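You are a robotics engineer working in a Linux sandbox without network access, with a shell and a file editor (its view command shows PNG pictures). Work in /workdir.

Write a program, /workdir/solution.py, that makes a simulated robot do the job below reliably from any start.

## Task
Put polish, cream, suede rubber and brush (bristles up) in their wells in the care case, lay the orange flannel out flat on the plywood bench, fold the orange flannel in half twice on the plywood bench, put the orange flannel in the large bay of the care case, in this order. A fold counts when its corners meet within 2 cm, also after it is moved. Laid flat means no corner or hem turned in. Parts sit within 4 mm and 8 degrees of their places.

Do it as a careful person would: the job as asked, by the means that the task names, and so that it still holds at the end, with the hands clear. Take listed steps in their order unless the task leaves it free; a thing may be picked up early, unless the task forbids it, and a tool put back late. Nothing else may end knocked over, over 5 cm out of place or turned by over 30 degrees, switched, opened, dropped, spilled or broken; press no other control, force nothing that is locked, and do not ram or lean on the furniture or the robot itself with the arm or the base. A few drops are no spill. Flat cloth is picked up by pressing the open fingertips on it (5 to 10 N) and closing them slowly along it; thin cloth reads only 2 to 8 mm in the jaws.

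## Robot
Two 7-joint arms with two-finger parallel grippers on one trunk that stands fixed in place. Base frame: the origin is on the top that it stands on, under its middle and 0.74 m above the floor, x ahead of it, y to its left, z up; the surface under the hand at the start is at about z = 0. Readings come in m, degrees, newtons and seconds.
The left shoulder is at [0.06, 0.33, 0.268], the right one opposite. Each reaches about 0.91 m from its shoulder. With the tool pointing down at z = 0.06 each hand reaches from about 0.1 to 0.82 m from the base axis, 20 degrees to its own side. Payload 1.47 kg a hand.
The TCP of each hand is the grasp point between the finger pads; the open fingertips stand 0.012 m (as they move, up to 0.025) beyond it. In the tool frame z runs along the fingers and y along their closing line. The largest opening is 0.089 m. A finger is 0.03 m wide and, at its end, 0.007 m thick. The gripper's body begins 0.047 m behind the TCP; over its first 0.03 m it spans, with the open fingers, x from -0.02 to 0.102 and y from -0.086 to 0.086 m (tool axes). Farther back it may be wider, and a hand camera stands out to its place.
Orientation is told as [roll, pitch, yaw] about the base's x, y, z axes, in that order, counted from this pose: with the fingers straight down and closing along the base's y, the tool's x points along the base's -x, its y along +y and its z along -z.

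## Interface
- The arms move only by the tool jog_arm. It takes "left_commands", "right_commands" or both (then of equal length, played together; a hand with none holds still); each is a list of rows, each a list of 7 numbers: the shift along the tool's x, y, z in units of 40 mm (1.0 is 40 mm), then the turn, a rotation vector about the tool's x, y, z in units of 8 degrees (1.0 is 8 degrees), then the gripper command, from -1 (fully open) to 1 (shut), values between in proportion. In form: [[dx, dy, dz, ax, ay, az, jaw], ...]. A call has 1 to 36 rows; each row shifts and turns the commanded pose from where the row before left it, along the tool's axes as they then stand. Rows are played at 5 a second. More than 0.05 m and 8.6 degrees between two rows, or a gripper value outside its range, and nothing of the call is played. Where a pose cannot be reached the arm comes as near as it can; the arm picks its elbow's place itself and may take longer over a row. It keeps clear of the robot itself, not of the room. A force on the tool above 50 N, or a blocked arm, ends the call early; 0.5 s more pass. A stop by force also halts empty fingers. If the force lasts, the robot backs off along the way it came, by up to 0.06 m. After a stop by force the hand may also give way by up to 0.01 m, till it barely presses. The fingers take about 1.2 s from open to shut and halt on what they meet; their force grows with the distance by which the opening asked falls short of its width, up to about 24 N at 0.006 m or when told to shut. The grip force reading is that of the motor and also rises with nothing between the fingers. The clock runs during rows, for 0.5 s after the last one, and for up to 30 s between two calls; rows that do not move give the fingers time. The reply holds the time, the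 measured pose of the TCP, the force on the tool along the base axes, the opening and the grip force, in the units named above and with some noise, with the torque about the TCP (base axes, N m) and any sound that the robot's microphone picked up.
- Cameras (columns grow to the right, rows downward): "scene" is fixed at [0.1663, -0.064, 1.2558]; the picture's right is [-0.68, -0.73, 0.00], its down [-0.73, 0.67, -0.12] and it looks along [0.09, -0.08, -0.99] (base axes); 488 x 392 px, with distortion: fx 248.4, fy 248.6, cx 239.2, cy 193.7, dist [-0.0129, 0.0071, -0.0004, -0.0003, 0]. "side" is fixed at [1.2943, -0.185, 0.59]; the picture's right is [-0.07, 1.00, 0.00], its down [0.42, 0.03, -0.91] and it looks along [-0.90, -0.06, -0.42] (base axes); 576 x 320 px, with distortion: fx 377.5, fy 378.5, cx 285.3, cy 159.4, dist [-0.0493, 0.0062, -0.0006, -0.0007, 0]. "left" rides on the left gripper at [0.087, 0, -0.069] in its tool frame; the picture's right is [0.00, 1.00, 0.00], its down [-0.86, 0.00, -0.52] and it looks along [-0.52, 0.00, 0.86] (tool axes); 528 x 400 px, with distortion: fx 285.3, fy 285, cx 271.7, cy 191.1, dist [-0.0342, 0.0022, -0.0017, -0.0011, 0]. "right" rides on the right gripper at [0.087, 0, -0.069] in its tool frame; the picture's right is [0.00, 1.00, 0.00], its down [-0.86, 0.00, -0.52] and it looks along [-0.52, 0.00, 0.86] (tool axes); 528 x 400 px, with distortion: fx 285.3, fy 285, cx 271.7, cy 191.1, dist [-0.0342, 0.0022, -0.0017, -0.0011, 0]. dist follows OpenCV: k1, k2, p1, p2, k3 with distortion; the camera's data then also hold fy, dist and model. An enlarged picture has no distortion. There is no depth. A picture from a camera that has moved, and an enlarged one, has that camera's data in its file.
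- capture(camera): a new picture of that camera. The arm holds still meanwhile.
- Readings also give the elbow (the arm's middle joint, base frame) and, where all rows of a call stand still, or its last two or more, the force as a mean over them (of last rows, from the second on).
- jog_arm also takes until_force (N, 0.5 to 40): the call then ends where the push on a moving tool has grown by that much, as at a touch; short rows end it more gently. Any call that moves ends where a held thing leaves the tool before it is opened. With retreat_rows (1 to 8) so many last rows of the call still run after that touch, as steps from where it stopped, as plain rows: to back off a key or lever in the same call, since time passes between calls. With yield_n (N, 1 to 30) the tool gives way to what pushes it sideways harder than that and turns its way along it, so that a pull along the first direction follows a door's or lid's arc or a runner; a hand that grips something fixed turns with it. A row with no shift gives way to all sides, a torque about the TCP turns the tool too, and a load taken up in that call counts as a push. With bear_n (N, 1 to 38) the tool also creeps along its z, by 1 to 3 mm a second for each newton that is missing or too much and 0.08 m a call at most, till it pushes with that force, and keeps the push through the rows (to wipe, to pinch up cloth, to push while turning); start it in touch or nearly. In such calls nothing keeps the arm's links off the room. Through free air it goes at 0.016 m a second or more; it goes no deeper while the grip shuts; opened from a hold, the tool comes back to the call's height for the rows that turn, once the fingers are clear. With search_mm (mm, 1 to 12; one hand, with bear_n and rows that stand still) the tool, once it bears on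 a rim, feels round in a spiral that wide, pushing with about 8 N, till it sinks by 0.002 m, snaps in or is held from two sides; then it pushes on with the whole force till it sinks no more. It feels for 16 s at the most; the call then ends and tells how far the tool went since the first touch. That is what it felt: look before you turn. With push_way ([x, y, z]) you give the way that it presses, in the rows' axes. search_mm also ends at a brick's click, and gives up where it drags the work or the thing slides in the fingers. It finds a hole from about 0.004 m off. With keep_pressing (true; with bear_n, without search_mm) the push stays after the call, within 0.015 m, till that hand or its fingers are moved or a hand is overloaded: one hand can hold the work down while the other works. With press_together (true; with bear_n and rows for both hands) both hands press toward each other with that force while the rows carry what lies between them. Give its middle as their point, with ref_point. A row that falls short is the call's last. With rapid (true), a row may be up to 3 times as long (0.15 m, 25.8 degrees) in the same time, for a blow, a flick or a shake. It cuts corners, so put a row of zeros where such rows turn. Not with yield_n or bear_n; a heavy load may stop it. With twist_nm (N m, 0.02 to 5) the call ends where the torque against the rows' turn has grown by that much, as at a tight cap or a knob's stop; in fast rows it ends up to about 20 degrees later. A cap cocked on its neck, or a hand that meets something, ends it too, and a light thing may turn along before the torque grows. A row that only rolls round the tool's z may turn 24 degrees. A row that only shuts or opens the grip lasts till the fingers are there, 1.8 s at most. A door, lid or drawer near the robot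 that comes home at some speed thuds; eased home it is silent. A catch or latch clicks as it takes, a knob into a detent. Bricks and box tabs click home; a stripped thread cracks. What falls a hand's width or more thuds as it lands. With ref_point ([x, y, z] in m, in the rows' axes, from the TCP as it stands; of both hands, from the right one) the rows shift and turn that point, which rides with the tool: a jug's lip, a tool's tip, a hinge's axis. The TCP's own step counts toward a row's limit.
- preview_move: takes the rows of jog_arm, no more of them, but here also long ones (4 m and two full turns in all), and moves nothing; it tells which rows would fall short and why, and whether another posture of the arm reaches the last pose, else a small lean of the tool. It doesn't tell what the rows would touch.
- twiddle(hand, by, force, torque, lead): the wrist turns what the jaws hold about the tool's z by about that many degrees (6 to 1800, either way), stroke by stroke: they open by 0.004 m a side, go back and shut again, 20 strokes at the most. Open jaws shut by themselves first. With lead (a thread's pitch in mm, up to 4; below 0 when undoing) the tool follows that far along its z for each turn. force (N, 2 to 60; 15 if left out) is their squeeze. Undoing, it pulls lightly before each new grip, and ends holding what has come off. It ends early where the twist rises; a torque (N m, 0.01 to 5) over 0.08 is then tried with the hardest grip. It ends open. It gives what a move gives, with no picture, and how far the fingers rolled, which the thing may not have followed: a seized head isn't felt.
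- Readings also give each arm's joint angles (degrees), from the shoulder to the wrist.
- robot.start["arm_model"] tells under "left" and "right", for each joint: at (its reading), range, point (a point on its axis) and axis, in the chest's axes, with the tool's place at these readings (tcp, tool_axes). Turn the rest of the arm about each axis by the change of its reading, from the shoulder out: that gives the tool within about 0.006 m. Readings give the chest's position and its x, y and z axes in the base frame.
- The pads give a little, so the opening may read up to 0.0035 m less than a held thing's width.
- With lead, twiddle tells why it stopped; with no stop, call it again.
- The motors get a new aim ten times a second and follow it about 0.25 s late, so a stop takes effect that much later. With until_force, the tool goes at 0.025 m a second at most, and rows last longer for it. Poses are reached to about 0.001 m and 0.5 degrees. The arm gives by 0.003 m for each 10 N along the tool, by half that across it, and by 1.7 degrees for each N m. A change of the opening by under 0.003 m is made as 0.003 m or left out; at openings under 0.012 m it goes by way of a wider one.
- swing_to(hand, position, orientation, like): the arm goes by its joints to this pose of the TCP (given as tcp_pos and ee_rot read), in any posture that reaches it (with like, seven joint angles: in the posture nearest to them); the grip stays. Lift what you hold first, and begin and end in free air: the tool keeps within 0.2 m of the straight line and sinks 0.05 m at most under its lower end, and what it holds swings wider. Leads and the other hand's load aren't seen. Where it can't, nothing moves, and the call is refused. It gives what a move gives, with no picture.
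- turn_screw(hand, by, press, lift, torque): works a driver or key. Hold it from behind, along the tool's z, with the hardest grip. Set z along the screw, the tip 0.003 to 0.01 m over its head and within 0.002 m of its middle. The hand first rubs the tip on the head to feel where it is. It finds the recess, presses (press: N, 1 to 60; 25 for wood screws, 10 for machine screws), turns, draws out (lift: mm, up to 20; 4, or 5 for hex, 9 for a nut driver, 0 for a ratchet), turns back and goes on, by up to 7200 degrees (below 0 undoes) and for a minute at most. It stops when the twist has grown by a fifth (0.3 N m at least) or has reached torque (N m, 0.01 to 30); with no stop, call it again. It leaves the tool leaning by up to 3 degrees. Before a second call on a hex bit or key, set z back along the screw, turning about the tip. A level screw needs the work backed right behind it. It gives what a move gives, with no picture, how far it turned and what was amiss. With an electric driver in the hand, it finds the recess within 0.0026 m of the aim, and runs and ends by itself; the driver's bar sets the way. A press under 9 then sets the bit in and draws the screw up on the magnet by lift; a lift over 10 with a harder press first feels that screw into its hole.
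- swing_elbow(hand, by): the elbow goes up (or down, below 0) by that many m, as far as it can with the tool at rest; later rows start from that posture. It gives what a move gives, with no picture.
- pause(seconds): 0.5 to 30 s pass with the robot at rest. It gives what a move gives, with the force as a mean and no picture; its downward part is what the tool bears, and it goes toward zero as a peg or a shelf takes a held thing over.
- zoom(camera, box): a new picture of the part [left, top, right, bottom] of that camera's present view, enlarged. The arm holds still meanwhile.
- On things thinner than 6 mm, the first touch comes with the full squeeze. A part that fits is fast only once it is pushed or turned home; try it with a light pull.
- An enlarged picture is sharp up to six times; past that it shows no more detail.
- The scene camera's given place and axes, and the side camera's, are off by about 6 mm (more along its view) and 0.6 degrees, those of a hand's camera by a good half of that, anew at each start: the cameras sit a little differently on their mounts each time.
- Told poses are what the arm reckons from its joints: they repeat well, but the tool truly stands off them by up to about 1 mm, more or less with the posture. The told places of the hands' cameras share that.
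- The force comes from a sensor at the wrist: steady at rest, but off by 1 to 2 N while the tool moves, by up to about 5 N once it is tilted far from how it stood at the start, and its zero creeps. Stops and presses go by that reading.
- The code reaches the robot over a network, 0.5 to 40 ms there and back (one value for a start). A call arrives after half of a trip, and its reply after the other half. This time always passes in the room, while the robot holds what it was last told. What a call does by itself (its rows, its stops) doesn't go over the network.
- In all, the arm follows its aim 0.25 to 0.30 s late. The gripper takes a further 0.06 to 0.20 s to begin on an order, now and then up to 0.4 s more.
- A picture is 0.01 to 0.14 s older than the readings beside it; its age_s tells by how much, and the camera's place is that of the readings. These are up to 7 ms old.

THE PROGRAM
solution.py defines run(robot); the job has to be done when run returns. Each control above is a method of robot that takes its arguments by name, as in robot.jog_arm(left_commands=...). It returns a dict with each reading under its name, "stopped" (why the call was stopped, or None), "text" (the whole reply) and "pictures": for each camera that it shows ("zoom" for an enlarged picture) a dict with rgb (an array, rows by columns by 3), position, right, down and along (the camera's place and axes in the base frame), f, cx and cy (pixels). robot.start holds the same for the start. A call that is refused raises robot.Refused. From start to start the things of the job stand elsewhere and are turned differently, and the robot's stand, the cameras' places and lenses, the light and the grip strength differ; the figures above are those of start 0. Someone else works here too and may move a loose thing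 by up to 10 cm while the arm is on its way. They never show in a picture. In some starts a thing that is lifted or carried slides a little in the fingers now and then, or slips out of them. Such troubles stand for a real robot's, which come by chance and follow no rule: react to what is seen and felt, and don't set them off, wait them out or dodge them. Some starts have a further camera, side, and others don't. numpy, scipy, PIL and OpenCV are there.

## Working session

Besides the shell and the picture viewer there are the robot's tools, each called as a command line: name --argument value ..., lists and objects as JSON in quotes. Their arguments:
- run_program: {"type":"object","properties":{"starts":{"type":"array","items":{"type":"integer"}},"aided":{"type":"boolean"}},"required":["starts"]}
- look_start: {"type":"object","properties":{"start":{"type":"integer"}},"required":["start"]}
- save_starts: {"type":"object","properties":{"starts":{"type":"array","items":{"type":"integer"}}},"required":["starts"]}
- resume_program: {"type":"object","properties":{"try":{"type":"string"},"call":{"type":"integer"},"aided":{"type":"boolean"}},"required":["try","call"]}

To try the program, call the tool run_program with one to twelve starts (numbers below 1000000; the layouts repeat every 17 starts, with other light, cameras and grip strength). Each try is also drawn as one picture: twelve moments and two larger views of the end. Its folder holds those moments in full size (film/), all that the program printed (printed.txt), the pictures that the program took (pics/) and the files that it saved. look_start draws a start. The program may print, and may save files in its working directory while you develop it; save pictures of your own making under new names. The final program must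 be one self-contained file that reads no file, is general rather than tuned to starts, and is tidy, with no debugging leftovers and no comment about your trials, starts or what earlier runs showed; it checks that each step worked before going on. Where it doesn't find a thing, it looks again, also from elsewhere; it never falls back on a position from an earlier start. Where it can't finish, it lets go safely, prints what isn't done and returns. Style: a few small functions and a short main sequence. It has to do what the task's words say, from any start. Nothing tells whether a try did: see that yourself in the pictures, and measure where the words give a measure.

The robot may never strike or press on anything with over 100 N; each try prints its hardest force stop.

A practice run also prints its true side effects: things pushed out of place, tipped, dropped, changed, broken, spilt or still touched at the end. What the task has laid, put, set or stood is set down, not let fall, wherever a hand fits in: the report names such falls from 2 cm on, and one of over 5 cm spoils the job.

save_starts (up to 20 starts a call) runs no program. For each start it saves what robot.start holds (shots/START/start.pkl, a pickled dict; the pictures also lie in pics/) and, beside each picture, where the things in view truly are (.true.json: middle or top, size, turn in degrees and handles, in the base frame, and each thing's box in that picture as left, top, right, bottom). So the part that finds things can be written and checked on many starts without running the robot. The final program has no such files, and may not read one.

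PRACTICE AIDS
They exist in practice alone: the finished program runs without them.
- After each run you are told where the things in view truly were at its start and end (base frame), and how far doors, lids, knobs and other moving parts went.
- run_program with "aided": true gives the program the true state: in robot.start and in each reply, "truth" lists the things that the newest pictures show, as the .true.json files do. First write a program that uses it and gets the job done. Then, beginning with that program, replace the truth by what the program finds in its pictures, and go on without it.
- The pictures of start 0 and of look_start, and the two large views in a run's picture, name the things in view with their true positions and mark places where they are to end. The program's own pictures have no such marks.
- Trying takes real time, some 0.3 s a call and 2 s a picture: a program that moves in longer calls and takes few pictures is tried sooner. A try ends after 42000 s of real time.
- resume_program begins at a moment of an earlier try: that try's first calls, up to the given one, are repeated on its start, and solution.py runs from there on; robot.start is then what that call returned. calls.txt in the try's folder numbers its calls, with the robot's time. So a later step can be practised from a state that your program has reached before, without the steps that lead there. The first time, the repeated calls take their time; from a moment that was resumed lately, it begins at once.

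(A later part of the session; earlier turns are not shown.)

```bash
cd /workdir; ls; ls runs | tail -5; wc -l src/*.py; cat src/p5.py
```

```text
dev
pics
runs
shots
solution.py
src
start0
052_start3
052_start4
052_start6
052_start7
052_start9
  301 src/p1.py
  112 src/p2.py
  282 src/p3.py
  215 src/p4.py
  142 src/p5.py
  432 src/p6.py
 1484 total
# ---------------------------------------------------------------- seeing the flannel and the bench

FLANNEL = 0.295  # its side
PITCH = 0.001  # of its maps
SHAPES = [([289, 288], [312, 308], 17), ([289, 138], [313, 156], 14), ([143, 141], [164, 160], 14)]  # box and dent, mm
FRONT = 0.16  # from the flat flannel's middle to the bench's front edge
OUT = 45  # the way out over the bench's cut corner
Site = namedtuple("Site", "case edge place")  # the case, the cut corner's middle, the flat flannel's middle
Tip = namedtuple("Tip", "at into doubt", defaults=[0])  # the doubt is small for the cloth's own corners
Flannel = namedtuple("Flannel", "middle yaw size dent share ridge outline tips")  # dent: from its box to its outline


def on_case(points, case):
    """Which of these points lie on the case or close beside it."""
    return (np.abs((points - in_case(case, [0, -0.1], 0)) @ turn(case[2] * UP))[..., :2] < [0.12, 0.188]).all(-1)


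def orange_in(picture, middle, half, case):
    """A map round `middle`: the flannel's mask (None if it is not there), and each pixel's place and steepness."""
    plan, places = from_above(picture, middle, half, PITCH)
    rg, gb, _ = colours(plan, 0.8)
    patches = blobs(smoothed((rg > 0.31) & (~on_case(places, case) | (gb > 0.45)), 3, 5), 900)
    mask = max(patches, key=lambda patch: (gb[patch] > 0.5).sum(), default=None)
    if mask is None or (gb[mask] > 0.5).sum() < 500:
        return None, places, None
    return ndimage.binary_fill_holes(mask), places, np.clip(np.percentile(gb[mask], 85) - gb, 0, 1)


def outline_of(mask, places):
    """Points a millimetre apart round a mask, anticlockwise."""
    points = ndimage.gaussian_filter1d(places[border(mask)], 1.0, axis=0, mode="wrap")
    points = points[::int(np.sign(np.cross(points, np.roll(points, -1, 0))[:, 2].sum())) or 1]
    points = np.r_[points, points[:1]]
    along = np.r_[0, np.cumsum(norm(np.diff(points, axis=0)))]
    return np.stack([np.interp(np.arange(0, along[-1], 0.001), along, axis) for axis in points.T], 1)


def straight(points):
    """The direction of a row of points, and how far they stray from it."""
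    offsets = points - points.mean(0)
    way = np.linalg.svd(offsets, full_matrices=False)[2][0]
    return way * np.sign(way @ offsets[-1]), norm(np.cross(offsets, way)).max()


def tips_of(outline, places, steepness):
    """The outline's corners. The cloth's own are square, with straight hems, and lie level; they come first."""
    before, after = unit(outline - np.roll(outline, 14, 0)), unit(np.roll(outline, -14, 0) - outline)
    bend = np.degrees(np.arctan2(np.cross(before, after)[:, 2], (before * after).sum(1)))
    tips = []
    for i in np.flatnonzero((bend == ndimage.maximum_filter1d(bend, 29, mode="wrap")) & (bend > 45)):
        ways, strays = zip(*(straight(outline[(i + way * np.arange(4, 30)) % len(outline)]) for way in (1, -1)))
        distance = norm(places - outline[i])
        slopes = [steepness[distance <= max(reach, distance.min())].mean() / 0.1 for reach in (0.02, 0.05)]
        angle = abs(wrap(bearing(ways[0]) - bearing(ways[1])))
        doubt = norm([(angle - 90) / 15, max(strays) / 0.0015, *slopes]) ** 2
        tips.append(Tip(outline[i] * [1, 1, 0], bearing(sum(ways)), doubt))
    return sorted(tips, key=lambda tip: tip.doubt)


def ridge_of(steepness, inner):
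    """How far the steepest square centimetre or two stand out from the cloth round them."""
    near, wide = (ndimage.gaussian_filter(steepness * inner, reach)[inner]
                  / ndimage.gaussian_filter(inner * 1.0, reach)[inner] for reach in (2.5, 16))
    return np.sort(near - wide)[-150:][0]


def flannel_in(picture, middle, half, case):
    """The flannel as this picture shows it round `middle`, or None."""
    mask, places, steepness = orange_in(picture, middle, half, case)
    if mask is None:
        return None
    outline, inner = outline_of(mask, places), ndimage.binary_erosion(mask, iterations=3)
    box = (x, y), size, yaw = cv2.minAreaRect(outline[:, :2].astype("f4") * 1000)
    corners = cv2.boxPoints(box) / 1000
    rim = np.linspace(corners, np.roll(corners, 1, 0), 20).reshape(-1, 1, 2)
    return Flannel(np.array([x / 1000, y / 1000, 0]), yaw + 90 * (size[0] < size[1]), np.sort(size)[::-1] / 1000,
                   norm(rim - outline[:, :2]).min(1).max(), mask.sum() * (PITCH / FLANNEL) ** 2,
                   ridge_of(steepness, inner), outline, tips_of(outline, places[inner], steepness[inner]))


def find_flannel(arms, case, guess):
    """Looks down on the flannel, first where it should be and then all over the bench."""
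    for spot in [guess, *SEARCH_SPOTS[::-1], guess]:
        for _ in range(4):
            picture = next(views(arms, spot, 0.48, 0.24, slants=(0,)), None) or next(views(arms, spot, 0.4), None)
            flannel = picture and flannel_in(picture, spot + (0.002 + CASE_FLOOR * on_case(spot, case)) * UP, 0.3, case)
            if not flannel:
                break
            if norm(flannel.middle - spot) < 0.04:
                return flannel
            spot = flannel.middle
    raise Unfinished("the flannel was not found")


def has_shape(flannel, folds, jutting=False):
    """Whether the flannel lies as it should after so many folds, with nothing turned in. A jutting end may droop."""
    least, most, dent = SHAPES[folds]
    size, corners = flannel.size * 1000, sum(tip.doubt < 8 for tip in flannel.tips)
    fits = (size > np.subtract(least, 14 * jutting)).all() and (size < np.add(most, 4 * jutting)).all()
    smooth = flannel.dent * 1000 < dent + 8 * jutting and flannel.ridge < 0.18 + 0.07 * jutting
    return fits and smooth and (folds > 0 or corners >= 4)


def corner_of(flannel, way):
    """The flannel's outermost point on this bearing."""
    return flannel.outline[np.argmax(flannel.outline @ heading(way))] * [1, 1, 0]


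def end_of(flannel, way):
    """The middle of the flannel's side that faces about this way, and the way that it does face."""
    left, right = corner_of(flannel, way + 45), corner_of(flannel, way - 45)
    return Tip((left + right) / 2, way + wrap(bearing(left - right) - 90 - way))


def cut_corner_in(picture, middle):
    """The middle of the bench's cut far left corner and the x of its front edge; None if they are not in view."""
    plan, places = from_above(picture, middle, 0.22, PITCH)
    rg, gb, _ = colours(plan)
    wood = blobs(smoothed(rg + gb > 0.25, 5, 21), 20000)
    if not wood:
        return None
    rim = outline_of(wood[0], places)
    front, cut, left = ((rim @ heading(way)) for way in (0, OUT, 90))
    x, out, y = (np.median(far[far > far.max() - 0.006]) for far in (front, cut, left))
    length = np.sqrt(2) * (x + y) - 2 * out
    on_cut = np.count_nonzero(np.abs(cut - out) < 0.003) * 0.001
    if length < 0.1 or on_cut < 0.7 * length or max(x - middle[0], y - middle[1]) > 0.2:
        return None
    return np.array([x, y, 0]) - (length / 2 - 0.002) * heading(OUT), x


def find_site(arms, case):
    """Measures the bench's cut corner, where the flannel can be gripped by its faces, and the free place beside it."""
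    for aside in ([0, 0.4], [0, 0.48], [-0.06, 0.34], [0.05, 0.44], [0, 0.56], [0, 0.3]):
        spot = np.r_[case[:2] + aside, 0]
        for picture in itertools.islice(views(arms, spot, 0.4, hands=["left"], slants=(0,)), 2):
            if found := cut_corner_in(picture, spot):
                edge, front = found
                return Site(case, edge, np.array([front - FRONT, max(edge[1] - 0.212, case[1] + 0.24), 0]))
    raise Unfinished("the bench's corner was not found")
```

```bash
cd /workdir; cat src/p6.py
```

```text
# ---------------------------------------------------------------- holding the flannel

EMPTY = 0.0007  # the most that the jaws read with nothing in them
PLEAT = 0.0016  # the least that they read with a sound pleat
ONE_LAYER, HEAP = 0.002, 0.06  # the most that pressed fingertips stand above the bench on these
PINCH, FLAP, MARGIN = 0.034, 0.03, 0.017  # a pinch's opening, and how far it lies from the hem and from the side
HEM_SPAN = FLANNEL - 2 * MARGIN - 0.005


def touching(point, yaw, jaw=0, lean=0, toward=0):
    """The pose with the lowest edge of the fingertips at a point."""
    p = pose(point, yaw, jaw, lean, toward)
    tool = axes(p)
    return shifted(p, tool[:, 0] * np.clip(0.06 * tool[2, 0], -0.011, 0.011) - tool[:, 2] * tip_length(jaw))


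def with_finger_still(p, jaw, way):
    """The jaws open to this width by moving only the finger that lies toward `way`."""
    line = axes(p)[:, 1]
    return with_jaw(shifted(p, line * np.sign(line @ way) * (jaw - p[6]) / 2), jaw)


def raised(p, by):
    return shifted(p, by * UP)


def held_at(hand, point, yaw):
    """The shut fingertips at a point, leaning as far as the arm needs to reach it."""
    out, high = (point - [0.06, 0.33 * SIDE[hand], 0]) * [1, 1, 0], min(1, point[2] / 0.25)
    beyond = norm(out) - np.clip(norm(out), 0.25 + 0.14 * high, 0.66 - 0.16 * high)
    return touching(point, yaw, 0, np.clip(190 * beyond, -40, 40), bearing(out))


def pinches(hand, point, line, jaw=PINCH):
    """Yields (cost, pose) of the ways to stand both fingertips on a point, to shut along this bearing."""
    for yaw, lean in itertools.product(wrist_yaws(hand, line + 90), (0, 12, -12, 24, -24)):
        p = touching(point, yaw, jaw, lean, yaw)
        if room({hand: p}) > 0:
            yield 0.0006 * abs(lean), p


def go(arms, way, **options):
    """A move that has to go through with the flannel still in the jaws that held it."""
    if not arms.move(way, **options) or any(arms.width(hand) < EMPTY for hand in arms.holding):
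        raise Mishap


def begin(arms, options):
    """Takes the hands to the start of the roomiest of their (cost, way) options. Returns those ways, or None."""
    plans = [dict(zip(options, choice)) for choice in itertools.product(*options.values())]
    plans = [(sum(cost for cost, _ in plan.values()), {hand: way for hand, (_, way) in plan.items()}) for plan in plans]
    plans = [(min(0.02, way_room(ways, 2)) - cost, ways) for cost, ways in plans]
    for merit, ways in sorted(plans, key=lambda plan: -plan[0])[:5]:
        starts = {hand: way[0] for hand, way in ways.items() if hand not in arms.holding}
        roomy = merit > -0.015 and way_room(ways, 6) > -0.008
        if roomy and arms.travel(starts) and arms.can_go({hand: way[1:] for hand, way in ways.items()}):
            return ways
    return None


def press(arms, poses, force):
    """Brings the fingertips down till they stand on the cloth."""
    arms.move({hand: raised(p, 0.016) for hand, p in poses.items()}, step=0.012, until_force=6)
    for _ in range(4):
        before = dict(arms.at)
        arms.move({hand: arms.at[hand] for hand in poses}, rest=3, bear_n=force)
        if all(before[hand][2] - arms.at[hand][2] < 0.004 for hand in poses):
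            break


def standing(p):
    """How high the lowest edge of the fingertips is."""
    return fingertips(p)[2] - 0.012 * abs(axes(p)[2, 0])


def pinch(arms, poses, thickest):
    """Presses the open fingertips on the cloth, shuts them slowly along it and lifts the pleat.

    False, with the cloth left lying, if they feel more of it under them than `thickest` or catch none.
    """
    press(arms, poses, 6)
    jaws = [PINCH, *np.linspace(PINCH, 0.009, 5), 0, 0, 0]
    if all(standing(arms.at[hand]) < thickest for hand in poses):
        arms.move({hand: [with_jaw(arms.at[hand], jaw) for jaw in jaws] for hand in poses}, bear_n=7)
        if all(arms.width(hand) > PLEAT for hand in poses):
            arms.holding |= set(poses)
            go(arms, {hand: raised(arms.at[hand], 0.035) for hand in poses}, step=0.01, rest=2)
            return True
        arms.move({hand: [with_jaw(arms.at[hand], jaw) for jaw in jaws[::-1]] for hand in poses}, bear_n=5)
    arms.move({hand: raised(arms.at[hand], 0.05) for hand in poses}, step=0.015)
    return False


def pin(arms, way):
    """Stands the shut fingers on the cloth, leaning toward this bearing so that only the rear one presses."""
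    arms.move({hand: touching(fingertips(arms.at[hand]), arms.at[hand][3], 0, 12, way) for hand in arms.holding})
    arms.move({hand: arms.at[hand] for hand in arms.holding}, rest=3, bear_n=4)


def unpin(arms, way):
    """Opens the front fingers, which lets the cloth spring out, and lifts off."""
    hands = sorted(arms.holding)
    arms.holding.clear()
    jaws = [0, 0.01, 0.02, 0.03, 0.04]
    arms.move({hand: [with_finger_still(arms.at[hand], jaw, heading(way)) for jaw in jaws] for hand in hands},
              rest=5, bear_n=4)
    arms.move({hand: raised(arms.at[hand], 0.05) for hand in hands}, step=0.015)


def let_go(arms):
    """Lowers whatever the hands hold till they touch down, and opens them there."""
    hands = sorted(arms.holding)
    arms.holding.clear()
    if hands:
        arms.move({hand: raised(arms.at[hand], 0.03 - arms.at[hand][2]) for hand in hands}, step=0.005, until_force=5)
        arms.move({hand: [with_jaw(arms.at[hand], jaw) for jaw in (0.01, 0.02, 0.03, 0.04)] for hand in hands}, rest=2)
        arms.move({hand: raised(arms.at[hand], 0.05) for hand in hands}, step=0.015)


def drag(arms, moves, lines, jaw, spin=0):
    """Presses fingertips lightly on the flannel and slides it, each hand from one point to another."""
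    ways = begin(arms, {hand: [
        (cost + 0.00002 * abs(abs(p[3]) - 180), [raised(p, 0.08), p, p + np.r_[end - start, spin, 0, 0, 0]])
        for line in lines for cost, p in pinches(hand, start, line, jaw) if not (cost and spin)]
        for hand, (start, end) in moves.items()})
    if ways is None:
        raise Mishap
    press(arms, {hand: way[1] for hand, way in ways.items()}, 4)
    arms.move({hand: np.r_[way[2][:2], arms.at[hand][2], way[2][3:]] for hand, way in ways.items()},
              step=0.01, rest=2, bear_n=4)
    go(arms, {hand: raised(arms.at[hand], 0.04) for hand in ways}, step=0.015)


def hem_way(middle, span, yaws, steps):
    """The ways of hands that carry a hem of this span through (ahead, height) steps from a point."""
    return {hand: [held_at(hand, middle + [x, SIDE[hand] * span / 2, z], yaw) for x, z in steps]
            for hand, yaw in yaws.items()}


def stretch(arms, span, most):
    """Draws the hands apart till the cloth between them is taut, or up to this span. Returns their distance."""
    slack = arms.force("right")[1] - arms.force("left")[1]
    while span < most:
        go(arms, {hand: shifted(arms.at[hand], [0, 0.003 * SIDE[hand], 0]) for hand in SIDE}, rest=2)
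        if arms.force("right")[1] - arms.force("left")[1] > slack + 2.5:
            break
        span += 0.006
    return span


def hang_up(arms, spots, middle, steps, most=HEM_SPAN):
    """Pinches two spots, turns them to face ahead and holds the flannel taut between them at the first step.

    Returns the span and the hands' yaws, or None if a step is out of reach or a spot is not of one layer.
    """
    options, span = {}, min(most + 0.01, norm(spots["left"].at - spots["right"].at) - 0.001)
    for hand, spot in spots.items():
        grips = [(0, arms.at[hand])] if hand in arms.holding else pinches(hand, spot.at, spot.into)
        options[hand] = [(cost, [raised(p, 0.08 * (hand not in arms.holding)), p, raised(p, 0.05),
                                 *hem_way(middle, span, {hand: p[3] - wrap(spot.into)}, steps)[hand]])
                         for cost, p in grips]
    ways = begin(arms, options)
    if not ways or not pinch(arms, {hand: ways[hand][1] for hand in ways if hand not in arms.holding}, ONE_LAYER):
        return None
    yaws = {hand: way[-1][3] for hand, way in ways.items()}
    go(arms, hem_way(middle, span, yaws, steps[:1]), step=0.025, rest=3)
    return stretch(arms, span, most), yaws


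# ---------------------------------------------------------------- laying the flannel flat

TRAIL = [(-0.30, 0.39), (-0.36, 0.375), (-0.30, 0.335), (-0.2, 0.24), (-0.09, 0.09), (-0.04, 0.03), (0, 0.012)]
SPREAD = [(-0.06, 0.325), (-0.11, 0.285), (-0.115, 0.25), (-0.06, 0.215), (0.01, 0.16), (0.09, 0.075)]
ON_BENCH, OVER_EDGE = [(0.115, 0.025), (0.11, 0.008)], [(FRONT + 0.005, 0.025), (FRONT + 0.022, 0.004)]


def share_a_hem(a, b):
    """Whether two tips lie as the two ends of one hem would."""
    apart = a.at - b.at
    turns = np.array([wrap(a.into - bearing(-apart)), wrap(b.into - bearing(apart))])
    return 0.21 < norm(apart) < 0.305 and turns.prod() < 0 and (np.abs(np.abs(turns) - 45) < 30).all()


def beside(tip, side, along=MARGIN):
    """The place for a pinch by a corner, along its right (-1) or left (1) hem; it faces away from that hem."""
    inward = tip.into - 45 * side
    return Tip(tip.at + along * heading(inward + 90 * side) + FLAP * heading(inward), inward)


def hem_spots(left, right):
    """The places for two pinches by the hem that joins these corners, each with the way that is to face ahead."""
    ahead = -np.sign(wrap(bearing(left.at - right.at) - right.into))
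    spots = {hand: beside(tip, ahead * SIDE[hand]) for hand, tip in zip(SIDE, (left, right))}
    return {hand: Tip(spot.at, spot.into + 90 + 90 * ahead) for hand, spot in spots.items()}


def spread(arms, spots, middle, ending, most=HEM_SPAN):
    """Lifts the flannel by two spots, draws it down over the bench and lets go. False if they can't be taken."""
    hung = hang_up(arms, spots, middle, SPREAD + ending, most)
    if not hung:
        return False
    go(arms, hem_way(middle, *hung, SPREAD[1:]), step=0.018)
    go(arms, hem_way(middle, *hung, ending), step=0.01)
    arms.holding.clear()
    ways = {}
    for hand in SIDE:
        way = [with_finger_still(arms.at[hand], jaw, heading(0)) for jaw in (0.01, 0.02, 0.03, 0.04, 0.04)]
        ways[hand] = way + [shifted(way[-1], [0.012, 0, z]) for z in (0.02, 0.07)]
    arms.move(ways, step=0.015)
    return True


def spread_by_corners(arms, site, flannel):
    """Spreads the flannel by two corners of one hem, if such show.

    If it lay fairly open, that hem is let go just beyond the bench's edge, so that the pleats drop out of it,
    and the flannel is then slid back on to the bench.
    """
    corners = sorted((tip for tip in flannel.tips if tip.doubt < 10), key=lambda tip: -tip.at[1])
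    pairs = [(a, b) for a, b in itertools.combinations(corners, 2) if share_a_hem(a, b) and a.at[1] - b.at[1] > 0.1]
    pairs = sorted(pairs, key=lambda pair: pair[0].doubt + pair[1].doubt)
    ending = OVER_EDGE if flannel.share > 0.62 else ON_BENCH
    if not any(spread(arms, hem_spots(*pair), site.place, ending) for pair in pairs):
        return False
    if ending is OVER_EDGE:
        flannel = find_flannel(arms, site.case, site.place + [0.05, 0, 0])
        hem = [np.percentile(flannel.outline[:, 0], 8), flannel.middle[1], 0]
        ends = np.array([hem, site.place - [FLANNEL / 2, 0, 0]])
        drag(arms, {hand: ends + [0.085, 0.095 * side, 0] for hand, side in SIDE.items()}, [0, 90], 0.01)
    return True


def trail_way(end, yaw):
    return [held_at("left", end + [0, y, z], yaw) for y, z in TRAIL]


def first_grip(arms, flannel, end):
    """The left hand takes a corner that lies alone, or else the heap. Returns its yaw with the rest to its right."""
    tips = sorted(flannel.tips[:5], key=lambda tip: tip.doubt + 20 * tip.at[1])
    heap = flannel.middle - (flannel.size[0] - flannel.size[1] / 2) / 3 * heading(flannel.yaw % 180)
    choices = [([beside(tip, side) for side in (1, -1)], tip.into, ONE_LAYER) for tip in tips if tip.doubt < 25]
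    choices += [([Tip(at, flannel.yaw), Tip(at, flannel.yaw + 90)], flannel.yaw % 180, HEAP) for at in (heap, flannel.middle)]
    for spots, into, thickest in choices:
        ways = begin(arms, {"left": [
            (cost + 0.00002 * abs(yaw - 180), [raised(p, 0.08), p, raised(p, 0.05), *trail_way(end, yaw)])
            for spot in spots for cost, p in pinches("left", spot.at, spot.into)
            for yaw in wrist_yaws("left", p[3] + 270 - into, 360)]})
        if ways and pinch(arms, {"left": ways["left"][1]}, thickest):
            return ways["left"][-1][3]
    raise Mishap


def trail(arms, end, yaw):
    """Lets the flannel hang from the left hand and draws it out on the bench toward `end`. False if out of reach."""
    for way in (trail_way(end, yaw) for yaw in wrist_yaws("left", yaw, 360)):
        if way_room({"left": way}, 2) > -0.008 and arms.travel({}):
            go(arms, {"left": [raised(arms.at["left"], 0.03), way[0]]}, step=0.025, rest=3)
            go(arms, {"left": way[1:]}, step=0.02)
            return True
    return False


def second_grips(arms, site, end, spin):
    """Pairs of spots for the trailing flannel: with a neighbour of the held corner, or with the far corner's hem."""
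    picture = next(views(arms, end - [0, 0.18, 0], 0.4, 0.21, slants=(0, -15, 15, -28, 28)), None)
    flannel = picture and flannel_in(picture, end + [0, -0.18, 0.002], 0.25, site.case)
    tips = [tip for tip in flannel.tips if tip.doubt < 12] if flannel else []
    held, pairs = Tip(end - 0.033 * heading(270 + spin), 270 + spin), []
    for tip in sorted(tips, key=lambda tip: (norm(tip.at - end) > 0.28, tip.doubt)):
        far, askew = norm(tip.at - end) > 0.28, abs(wrap(tip.into - bearing(end - tip.at)))
        if far and askew < 45:
            spot = beside(tip, -1, 0.075).at
            ahead = bearing(end - spot) - 90
            pairs.append({"left": Tip(end, ahead + spin), "right": Tip(spot, ahead)})
        elif not far and askew < 100:
            spots = hem_spots(held, tip)
            pairs.append({"left": spots["left"]._replace(at=end), "right": spots["right"]})
    return [spots for spots in pairs if norm(spots["right"].at - end) > 0.17]


def flatten(arms, site, flannel):
    """One try at laying the flannel flat: by two corners in view, or by one and what then shows of another."""
    if spread_by_corners(arms, site, flannel):
        return
    end, middle = np.array([0.38, site.place[1] + 0.19, 0]), site.place + [-0.02, 0.045, 0]
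    yaw = first_grip(arms, flannel, end)
    for spin in (0, 90, 0, -90, 180, 0, 45, -45):
        if trail(arms, end, yaw + spin) and any(spread(arms, spots, middle, ON_BENCH, 0.32)
                                                for spots in second_grips(arms, site, end, spin)):
            return
    let_go(arms)


# ---------------------------------------------------------------- folding the flannel

HALF = (FLANNEL - PINCH) / 2  # what hangs below a pinch on the middle line
LAY = [(-0.08, HALF + 0.03), (-0.08, HALF + 0.008), (-0.01, HALF - 0.025), (0.045, HALF - 0.07), (0.09, 0.025),
       (0.12, 0.008)]
OVERHANG, CLEAR = 0.024, 0.004  # of the cloth's hem and of the lower fingertip, beyond the bench's edge
FLIP = np.array([(0.03, 0.025, 45), (0.2, 0.075, 25), (0.5, 0.115, 0), (0.75, 0.08, -20), (0.94, 0.032, -15),
                 (1, 0.011, 0)])  # part of the way, height, lean


def fold_once(arms, site, flannel):
    """Lifts the flannel by its middle line, so that its halves hang together, and draws them down on to the bench."""
    (x, y, yaw), _ = rectangle(flannel.outline)
    yaw = wrap(yaw, 90)
    spots = {hand: Tip([x, y, 0] + (FLANNEL / 2 - MARGIN) * heading(yaw + 90 * side), yaw) for hand, side in SIDE.items()}
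    hung = hang_up(arms, spots, site.place, LAY)
    if not hung:
        raise Mishap
    go(arms, hem_way(site.place, *hung, LAY[1:]), step=0.01, rest=2)
    pin(arms, 0)
    unpin(arms, 0)


def slide_to_edge(arms, site, flannel, folds, way):
    """Slides the flannel till the side that faces this way juts over the cut corner. Returns it and the far side."""
    for _ in range(5):
        if not has_shape(flannel, folds, True):
            break
        way += wrap(flannel.yaw - way, 90)
        hem, far = end_of(flannel, way), end_of(flannel, way + 180)
        droop = max(0, FLANNEL / folds + 0.003 - norm(hem.at - far.at))
        hem, aim = hem._replace(at=hem.at + droop * heading(way)), site.edge + OVERHANG * heading(OUT)
        off, spin = (hem.at - aim) @ turn(OUT * UP), wrap(OUT - hem.into)
        if (np.abs(off[:2]) < [0.0035, 0.008]).all() and abs(spin) < 3.5:
            return hem, far
        goal = aim - turn(spin * UP) @ (hem.at - flannel.middle)
        drag(arms, {"left": (flannel.middle, goal)}, [flannel.yaw, flannel.yaw + 90], 0.07, spin)
        flannel, way = find_flannel(arms, site.case, goal), OUT
    raise Mishap


def grip_faces(arms, site, hem, least):
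    """Brings one finger up from below the jutting hem and shuts the other on it. Returns how deep it holds it."""
    out, depth = heading(hem.into), (hem.at - site.edge) @ heading(OUT) - CLEAR
    way = [with_finger_still(touching(hem.at + (beyond - depth) * out + z * UP, hem.into + 90, 0, 50, hem.into + 180), jaw, UP)
           for beyond, z, jaw in ((0.035, 0.1, 0.06), (0.035, -0.032, 0.06), (0, -0.032, 0.06), (0, -0.012, 0.045),
                                  (0, 0.002, 0.03), (0, 0.005, 0.009), (0, 0.005, 0))]
    if not (arms.travel({"left": way[0]}) and arms.can_go({"left": way[1:]})):
        raise Mishap
    go(arms, {"left": way[1]}, step=0.02)
    go(arms, {"left": way[2]}, step=0.012, rest=2)
    go(arms, {"left": way[3:]}, step=0.006, rest=5)
    if arms.width("left") < least:
        arms.move({"left": way[-2::-1]}, step=0.012)
        raise Mishap
    arms.holding.add("left")
    return depth


def fold_again(arms, site, flannel):
    """Grips one end of the strip at the bench's cut corner and turns it over on to the other end."""
    hem, far = slide_to_edge(arms, site, flannel, 1, OUT + wrap(flannel.yaw - OUT, 180))
    depth = grip_faces(arms, site, hem, 0.0019)
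    start, end = (side.at - depth * heading(side.into) for side in (hem, far))
    facing = [hem.into + part * wrap(far.into + 180 - hem.into) for part in FLIP[:, 0]]
    go(arms, {"left": [touching(start + part * (end - start) + z * UP, way + 90, 0, lean, way + 180)
                       for (part, z, lean), way in zip(FLIP, facing)]}, step=0.012, rest=2)
    pin(arms, far.into)
    unpin(arms, far.into)


def put_in_bay(arms, site, flannel):
    """Grips the four hems at the bench's cut corner, carries the flannel over and lays it in the large bay."""
    hem, far = slide_to_edge(arms, site, flannel, 2, OUT + 180)
    depth = grip_faces(arms, site, hem, 0.0036)
    case = find_case(arms, site.case, ["right"])
    arms.travel({})
    body, yaw = norm(hem.at - far.at) - depth, case[2]
    end = in_case(case, np.add(BAY, [0, (body - depth) / 2]), CASE_FLOOR)
    way = [touching(hem.at - (depth + back) * heading(OUT) + z * UP, OUT + 90, 0, lean, OUT + 180)
           for back, z, lean in ((0.005, 0.03, 45), (0.04, 0.1, 25), (0.08, 0.19, 10))]
    way += [touching(end + y * heading(yaw + 90) + z * UP, yaw + 180, 0, lean, yaw - 90) for y, z, lean in (
        (0.05, body + 0.07, 25), (0.01 - body, body + 0.05, 35), (-0.005 - body, body + 0.015, 35),
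        (0.025 - body, body - 0.015, 35), (-0.03, 0.04, 25), (0, 0.012, 20))]
    go(arms, {"left": way[:3]}, step=0.012)
    go(arms, {"left": way[3:6]}, step=0.015, rest=4)
    go(arms, {"left": way[6:]}, step=0.01, rest=2, until_force=10)
    arms.holding.clear()
    arms.move({"left": [with_finger_still(way[-1], jaw, UP) for jaw in (0.01, 0.02, 0.03)]}, rest=2)
    arms.move({"left": [shifted(arms.at["left"], y * heading(yaw + 90) + z * UP) for y, z in ((0.02, 0.004), (0.026, 0.055))]},
              step=0.008)


def lies_in_bay(flannel, case):
    local = (flannel.outline - in_case(case, BAY, 0)) @ turn(case[2] * UP)
    return np.abs(local[:, :2]).max() < 0.105


def folds_seen(flannel, case, before):
    """How often the flannel on the bench is folded: once more than before, or still as often. None if it is untidy."""
    if on_case(flannel.outline, case).mean() > 0.1:
        return None
    states = [(0, False)] if before is None else [(min(before + 1, 2), False), (before, before > 0)]
    return next((folds for folds, jutting in states if has_shape(flannel, folds, jutting)), None)


def pack_flannel(arms, case):
    """Lays the flannel flat, folds it twice and puts it in the bay, looking at it after each step."""
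    site, folds = find_site(arms, case), None
    guess = site.place
    for _ in range(36):
        if folds == 2:
            site = site._replace(case=find_case(arms, site.case))
        flannel = find_flannel(arms, site.case, guess)
        if folds == 2 and lies_in_bay(flannel, site.case) and has_shape(flannel, 2, True):
            return
        folds = folds_seen(flannel, site.case, folds)
        try:
            if folds is None:
                guess = site.place
                flatten(arms, site, flannel)
            else:
                guess = [site.place + [0.06, 0, 0], site.edge - 0.19 * heading(OUT), in_case(site.case, BAY, 0)][folds]
                [fold_once, fold_again, put_in_bay][folds](arms, site, flannel)
        except Mishap:
            let_go(arms)
    raise Unfinished("the flannel does not lie folded in the large bay")


# ---------------------------------------------------------------- the job

def run(robot):
    arms = Arms(robot)
    try:
        pack_flannel(arms, pack_parts(arms))
    except (Unfinished, robot.Refused) as reason:
        let_go(arms)
        print("Not finished:", reason)
    arms.travel({})
```

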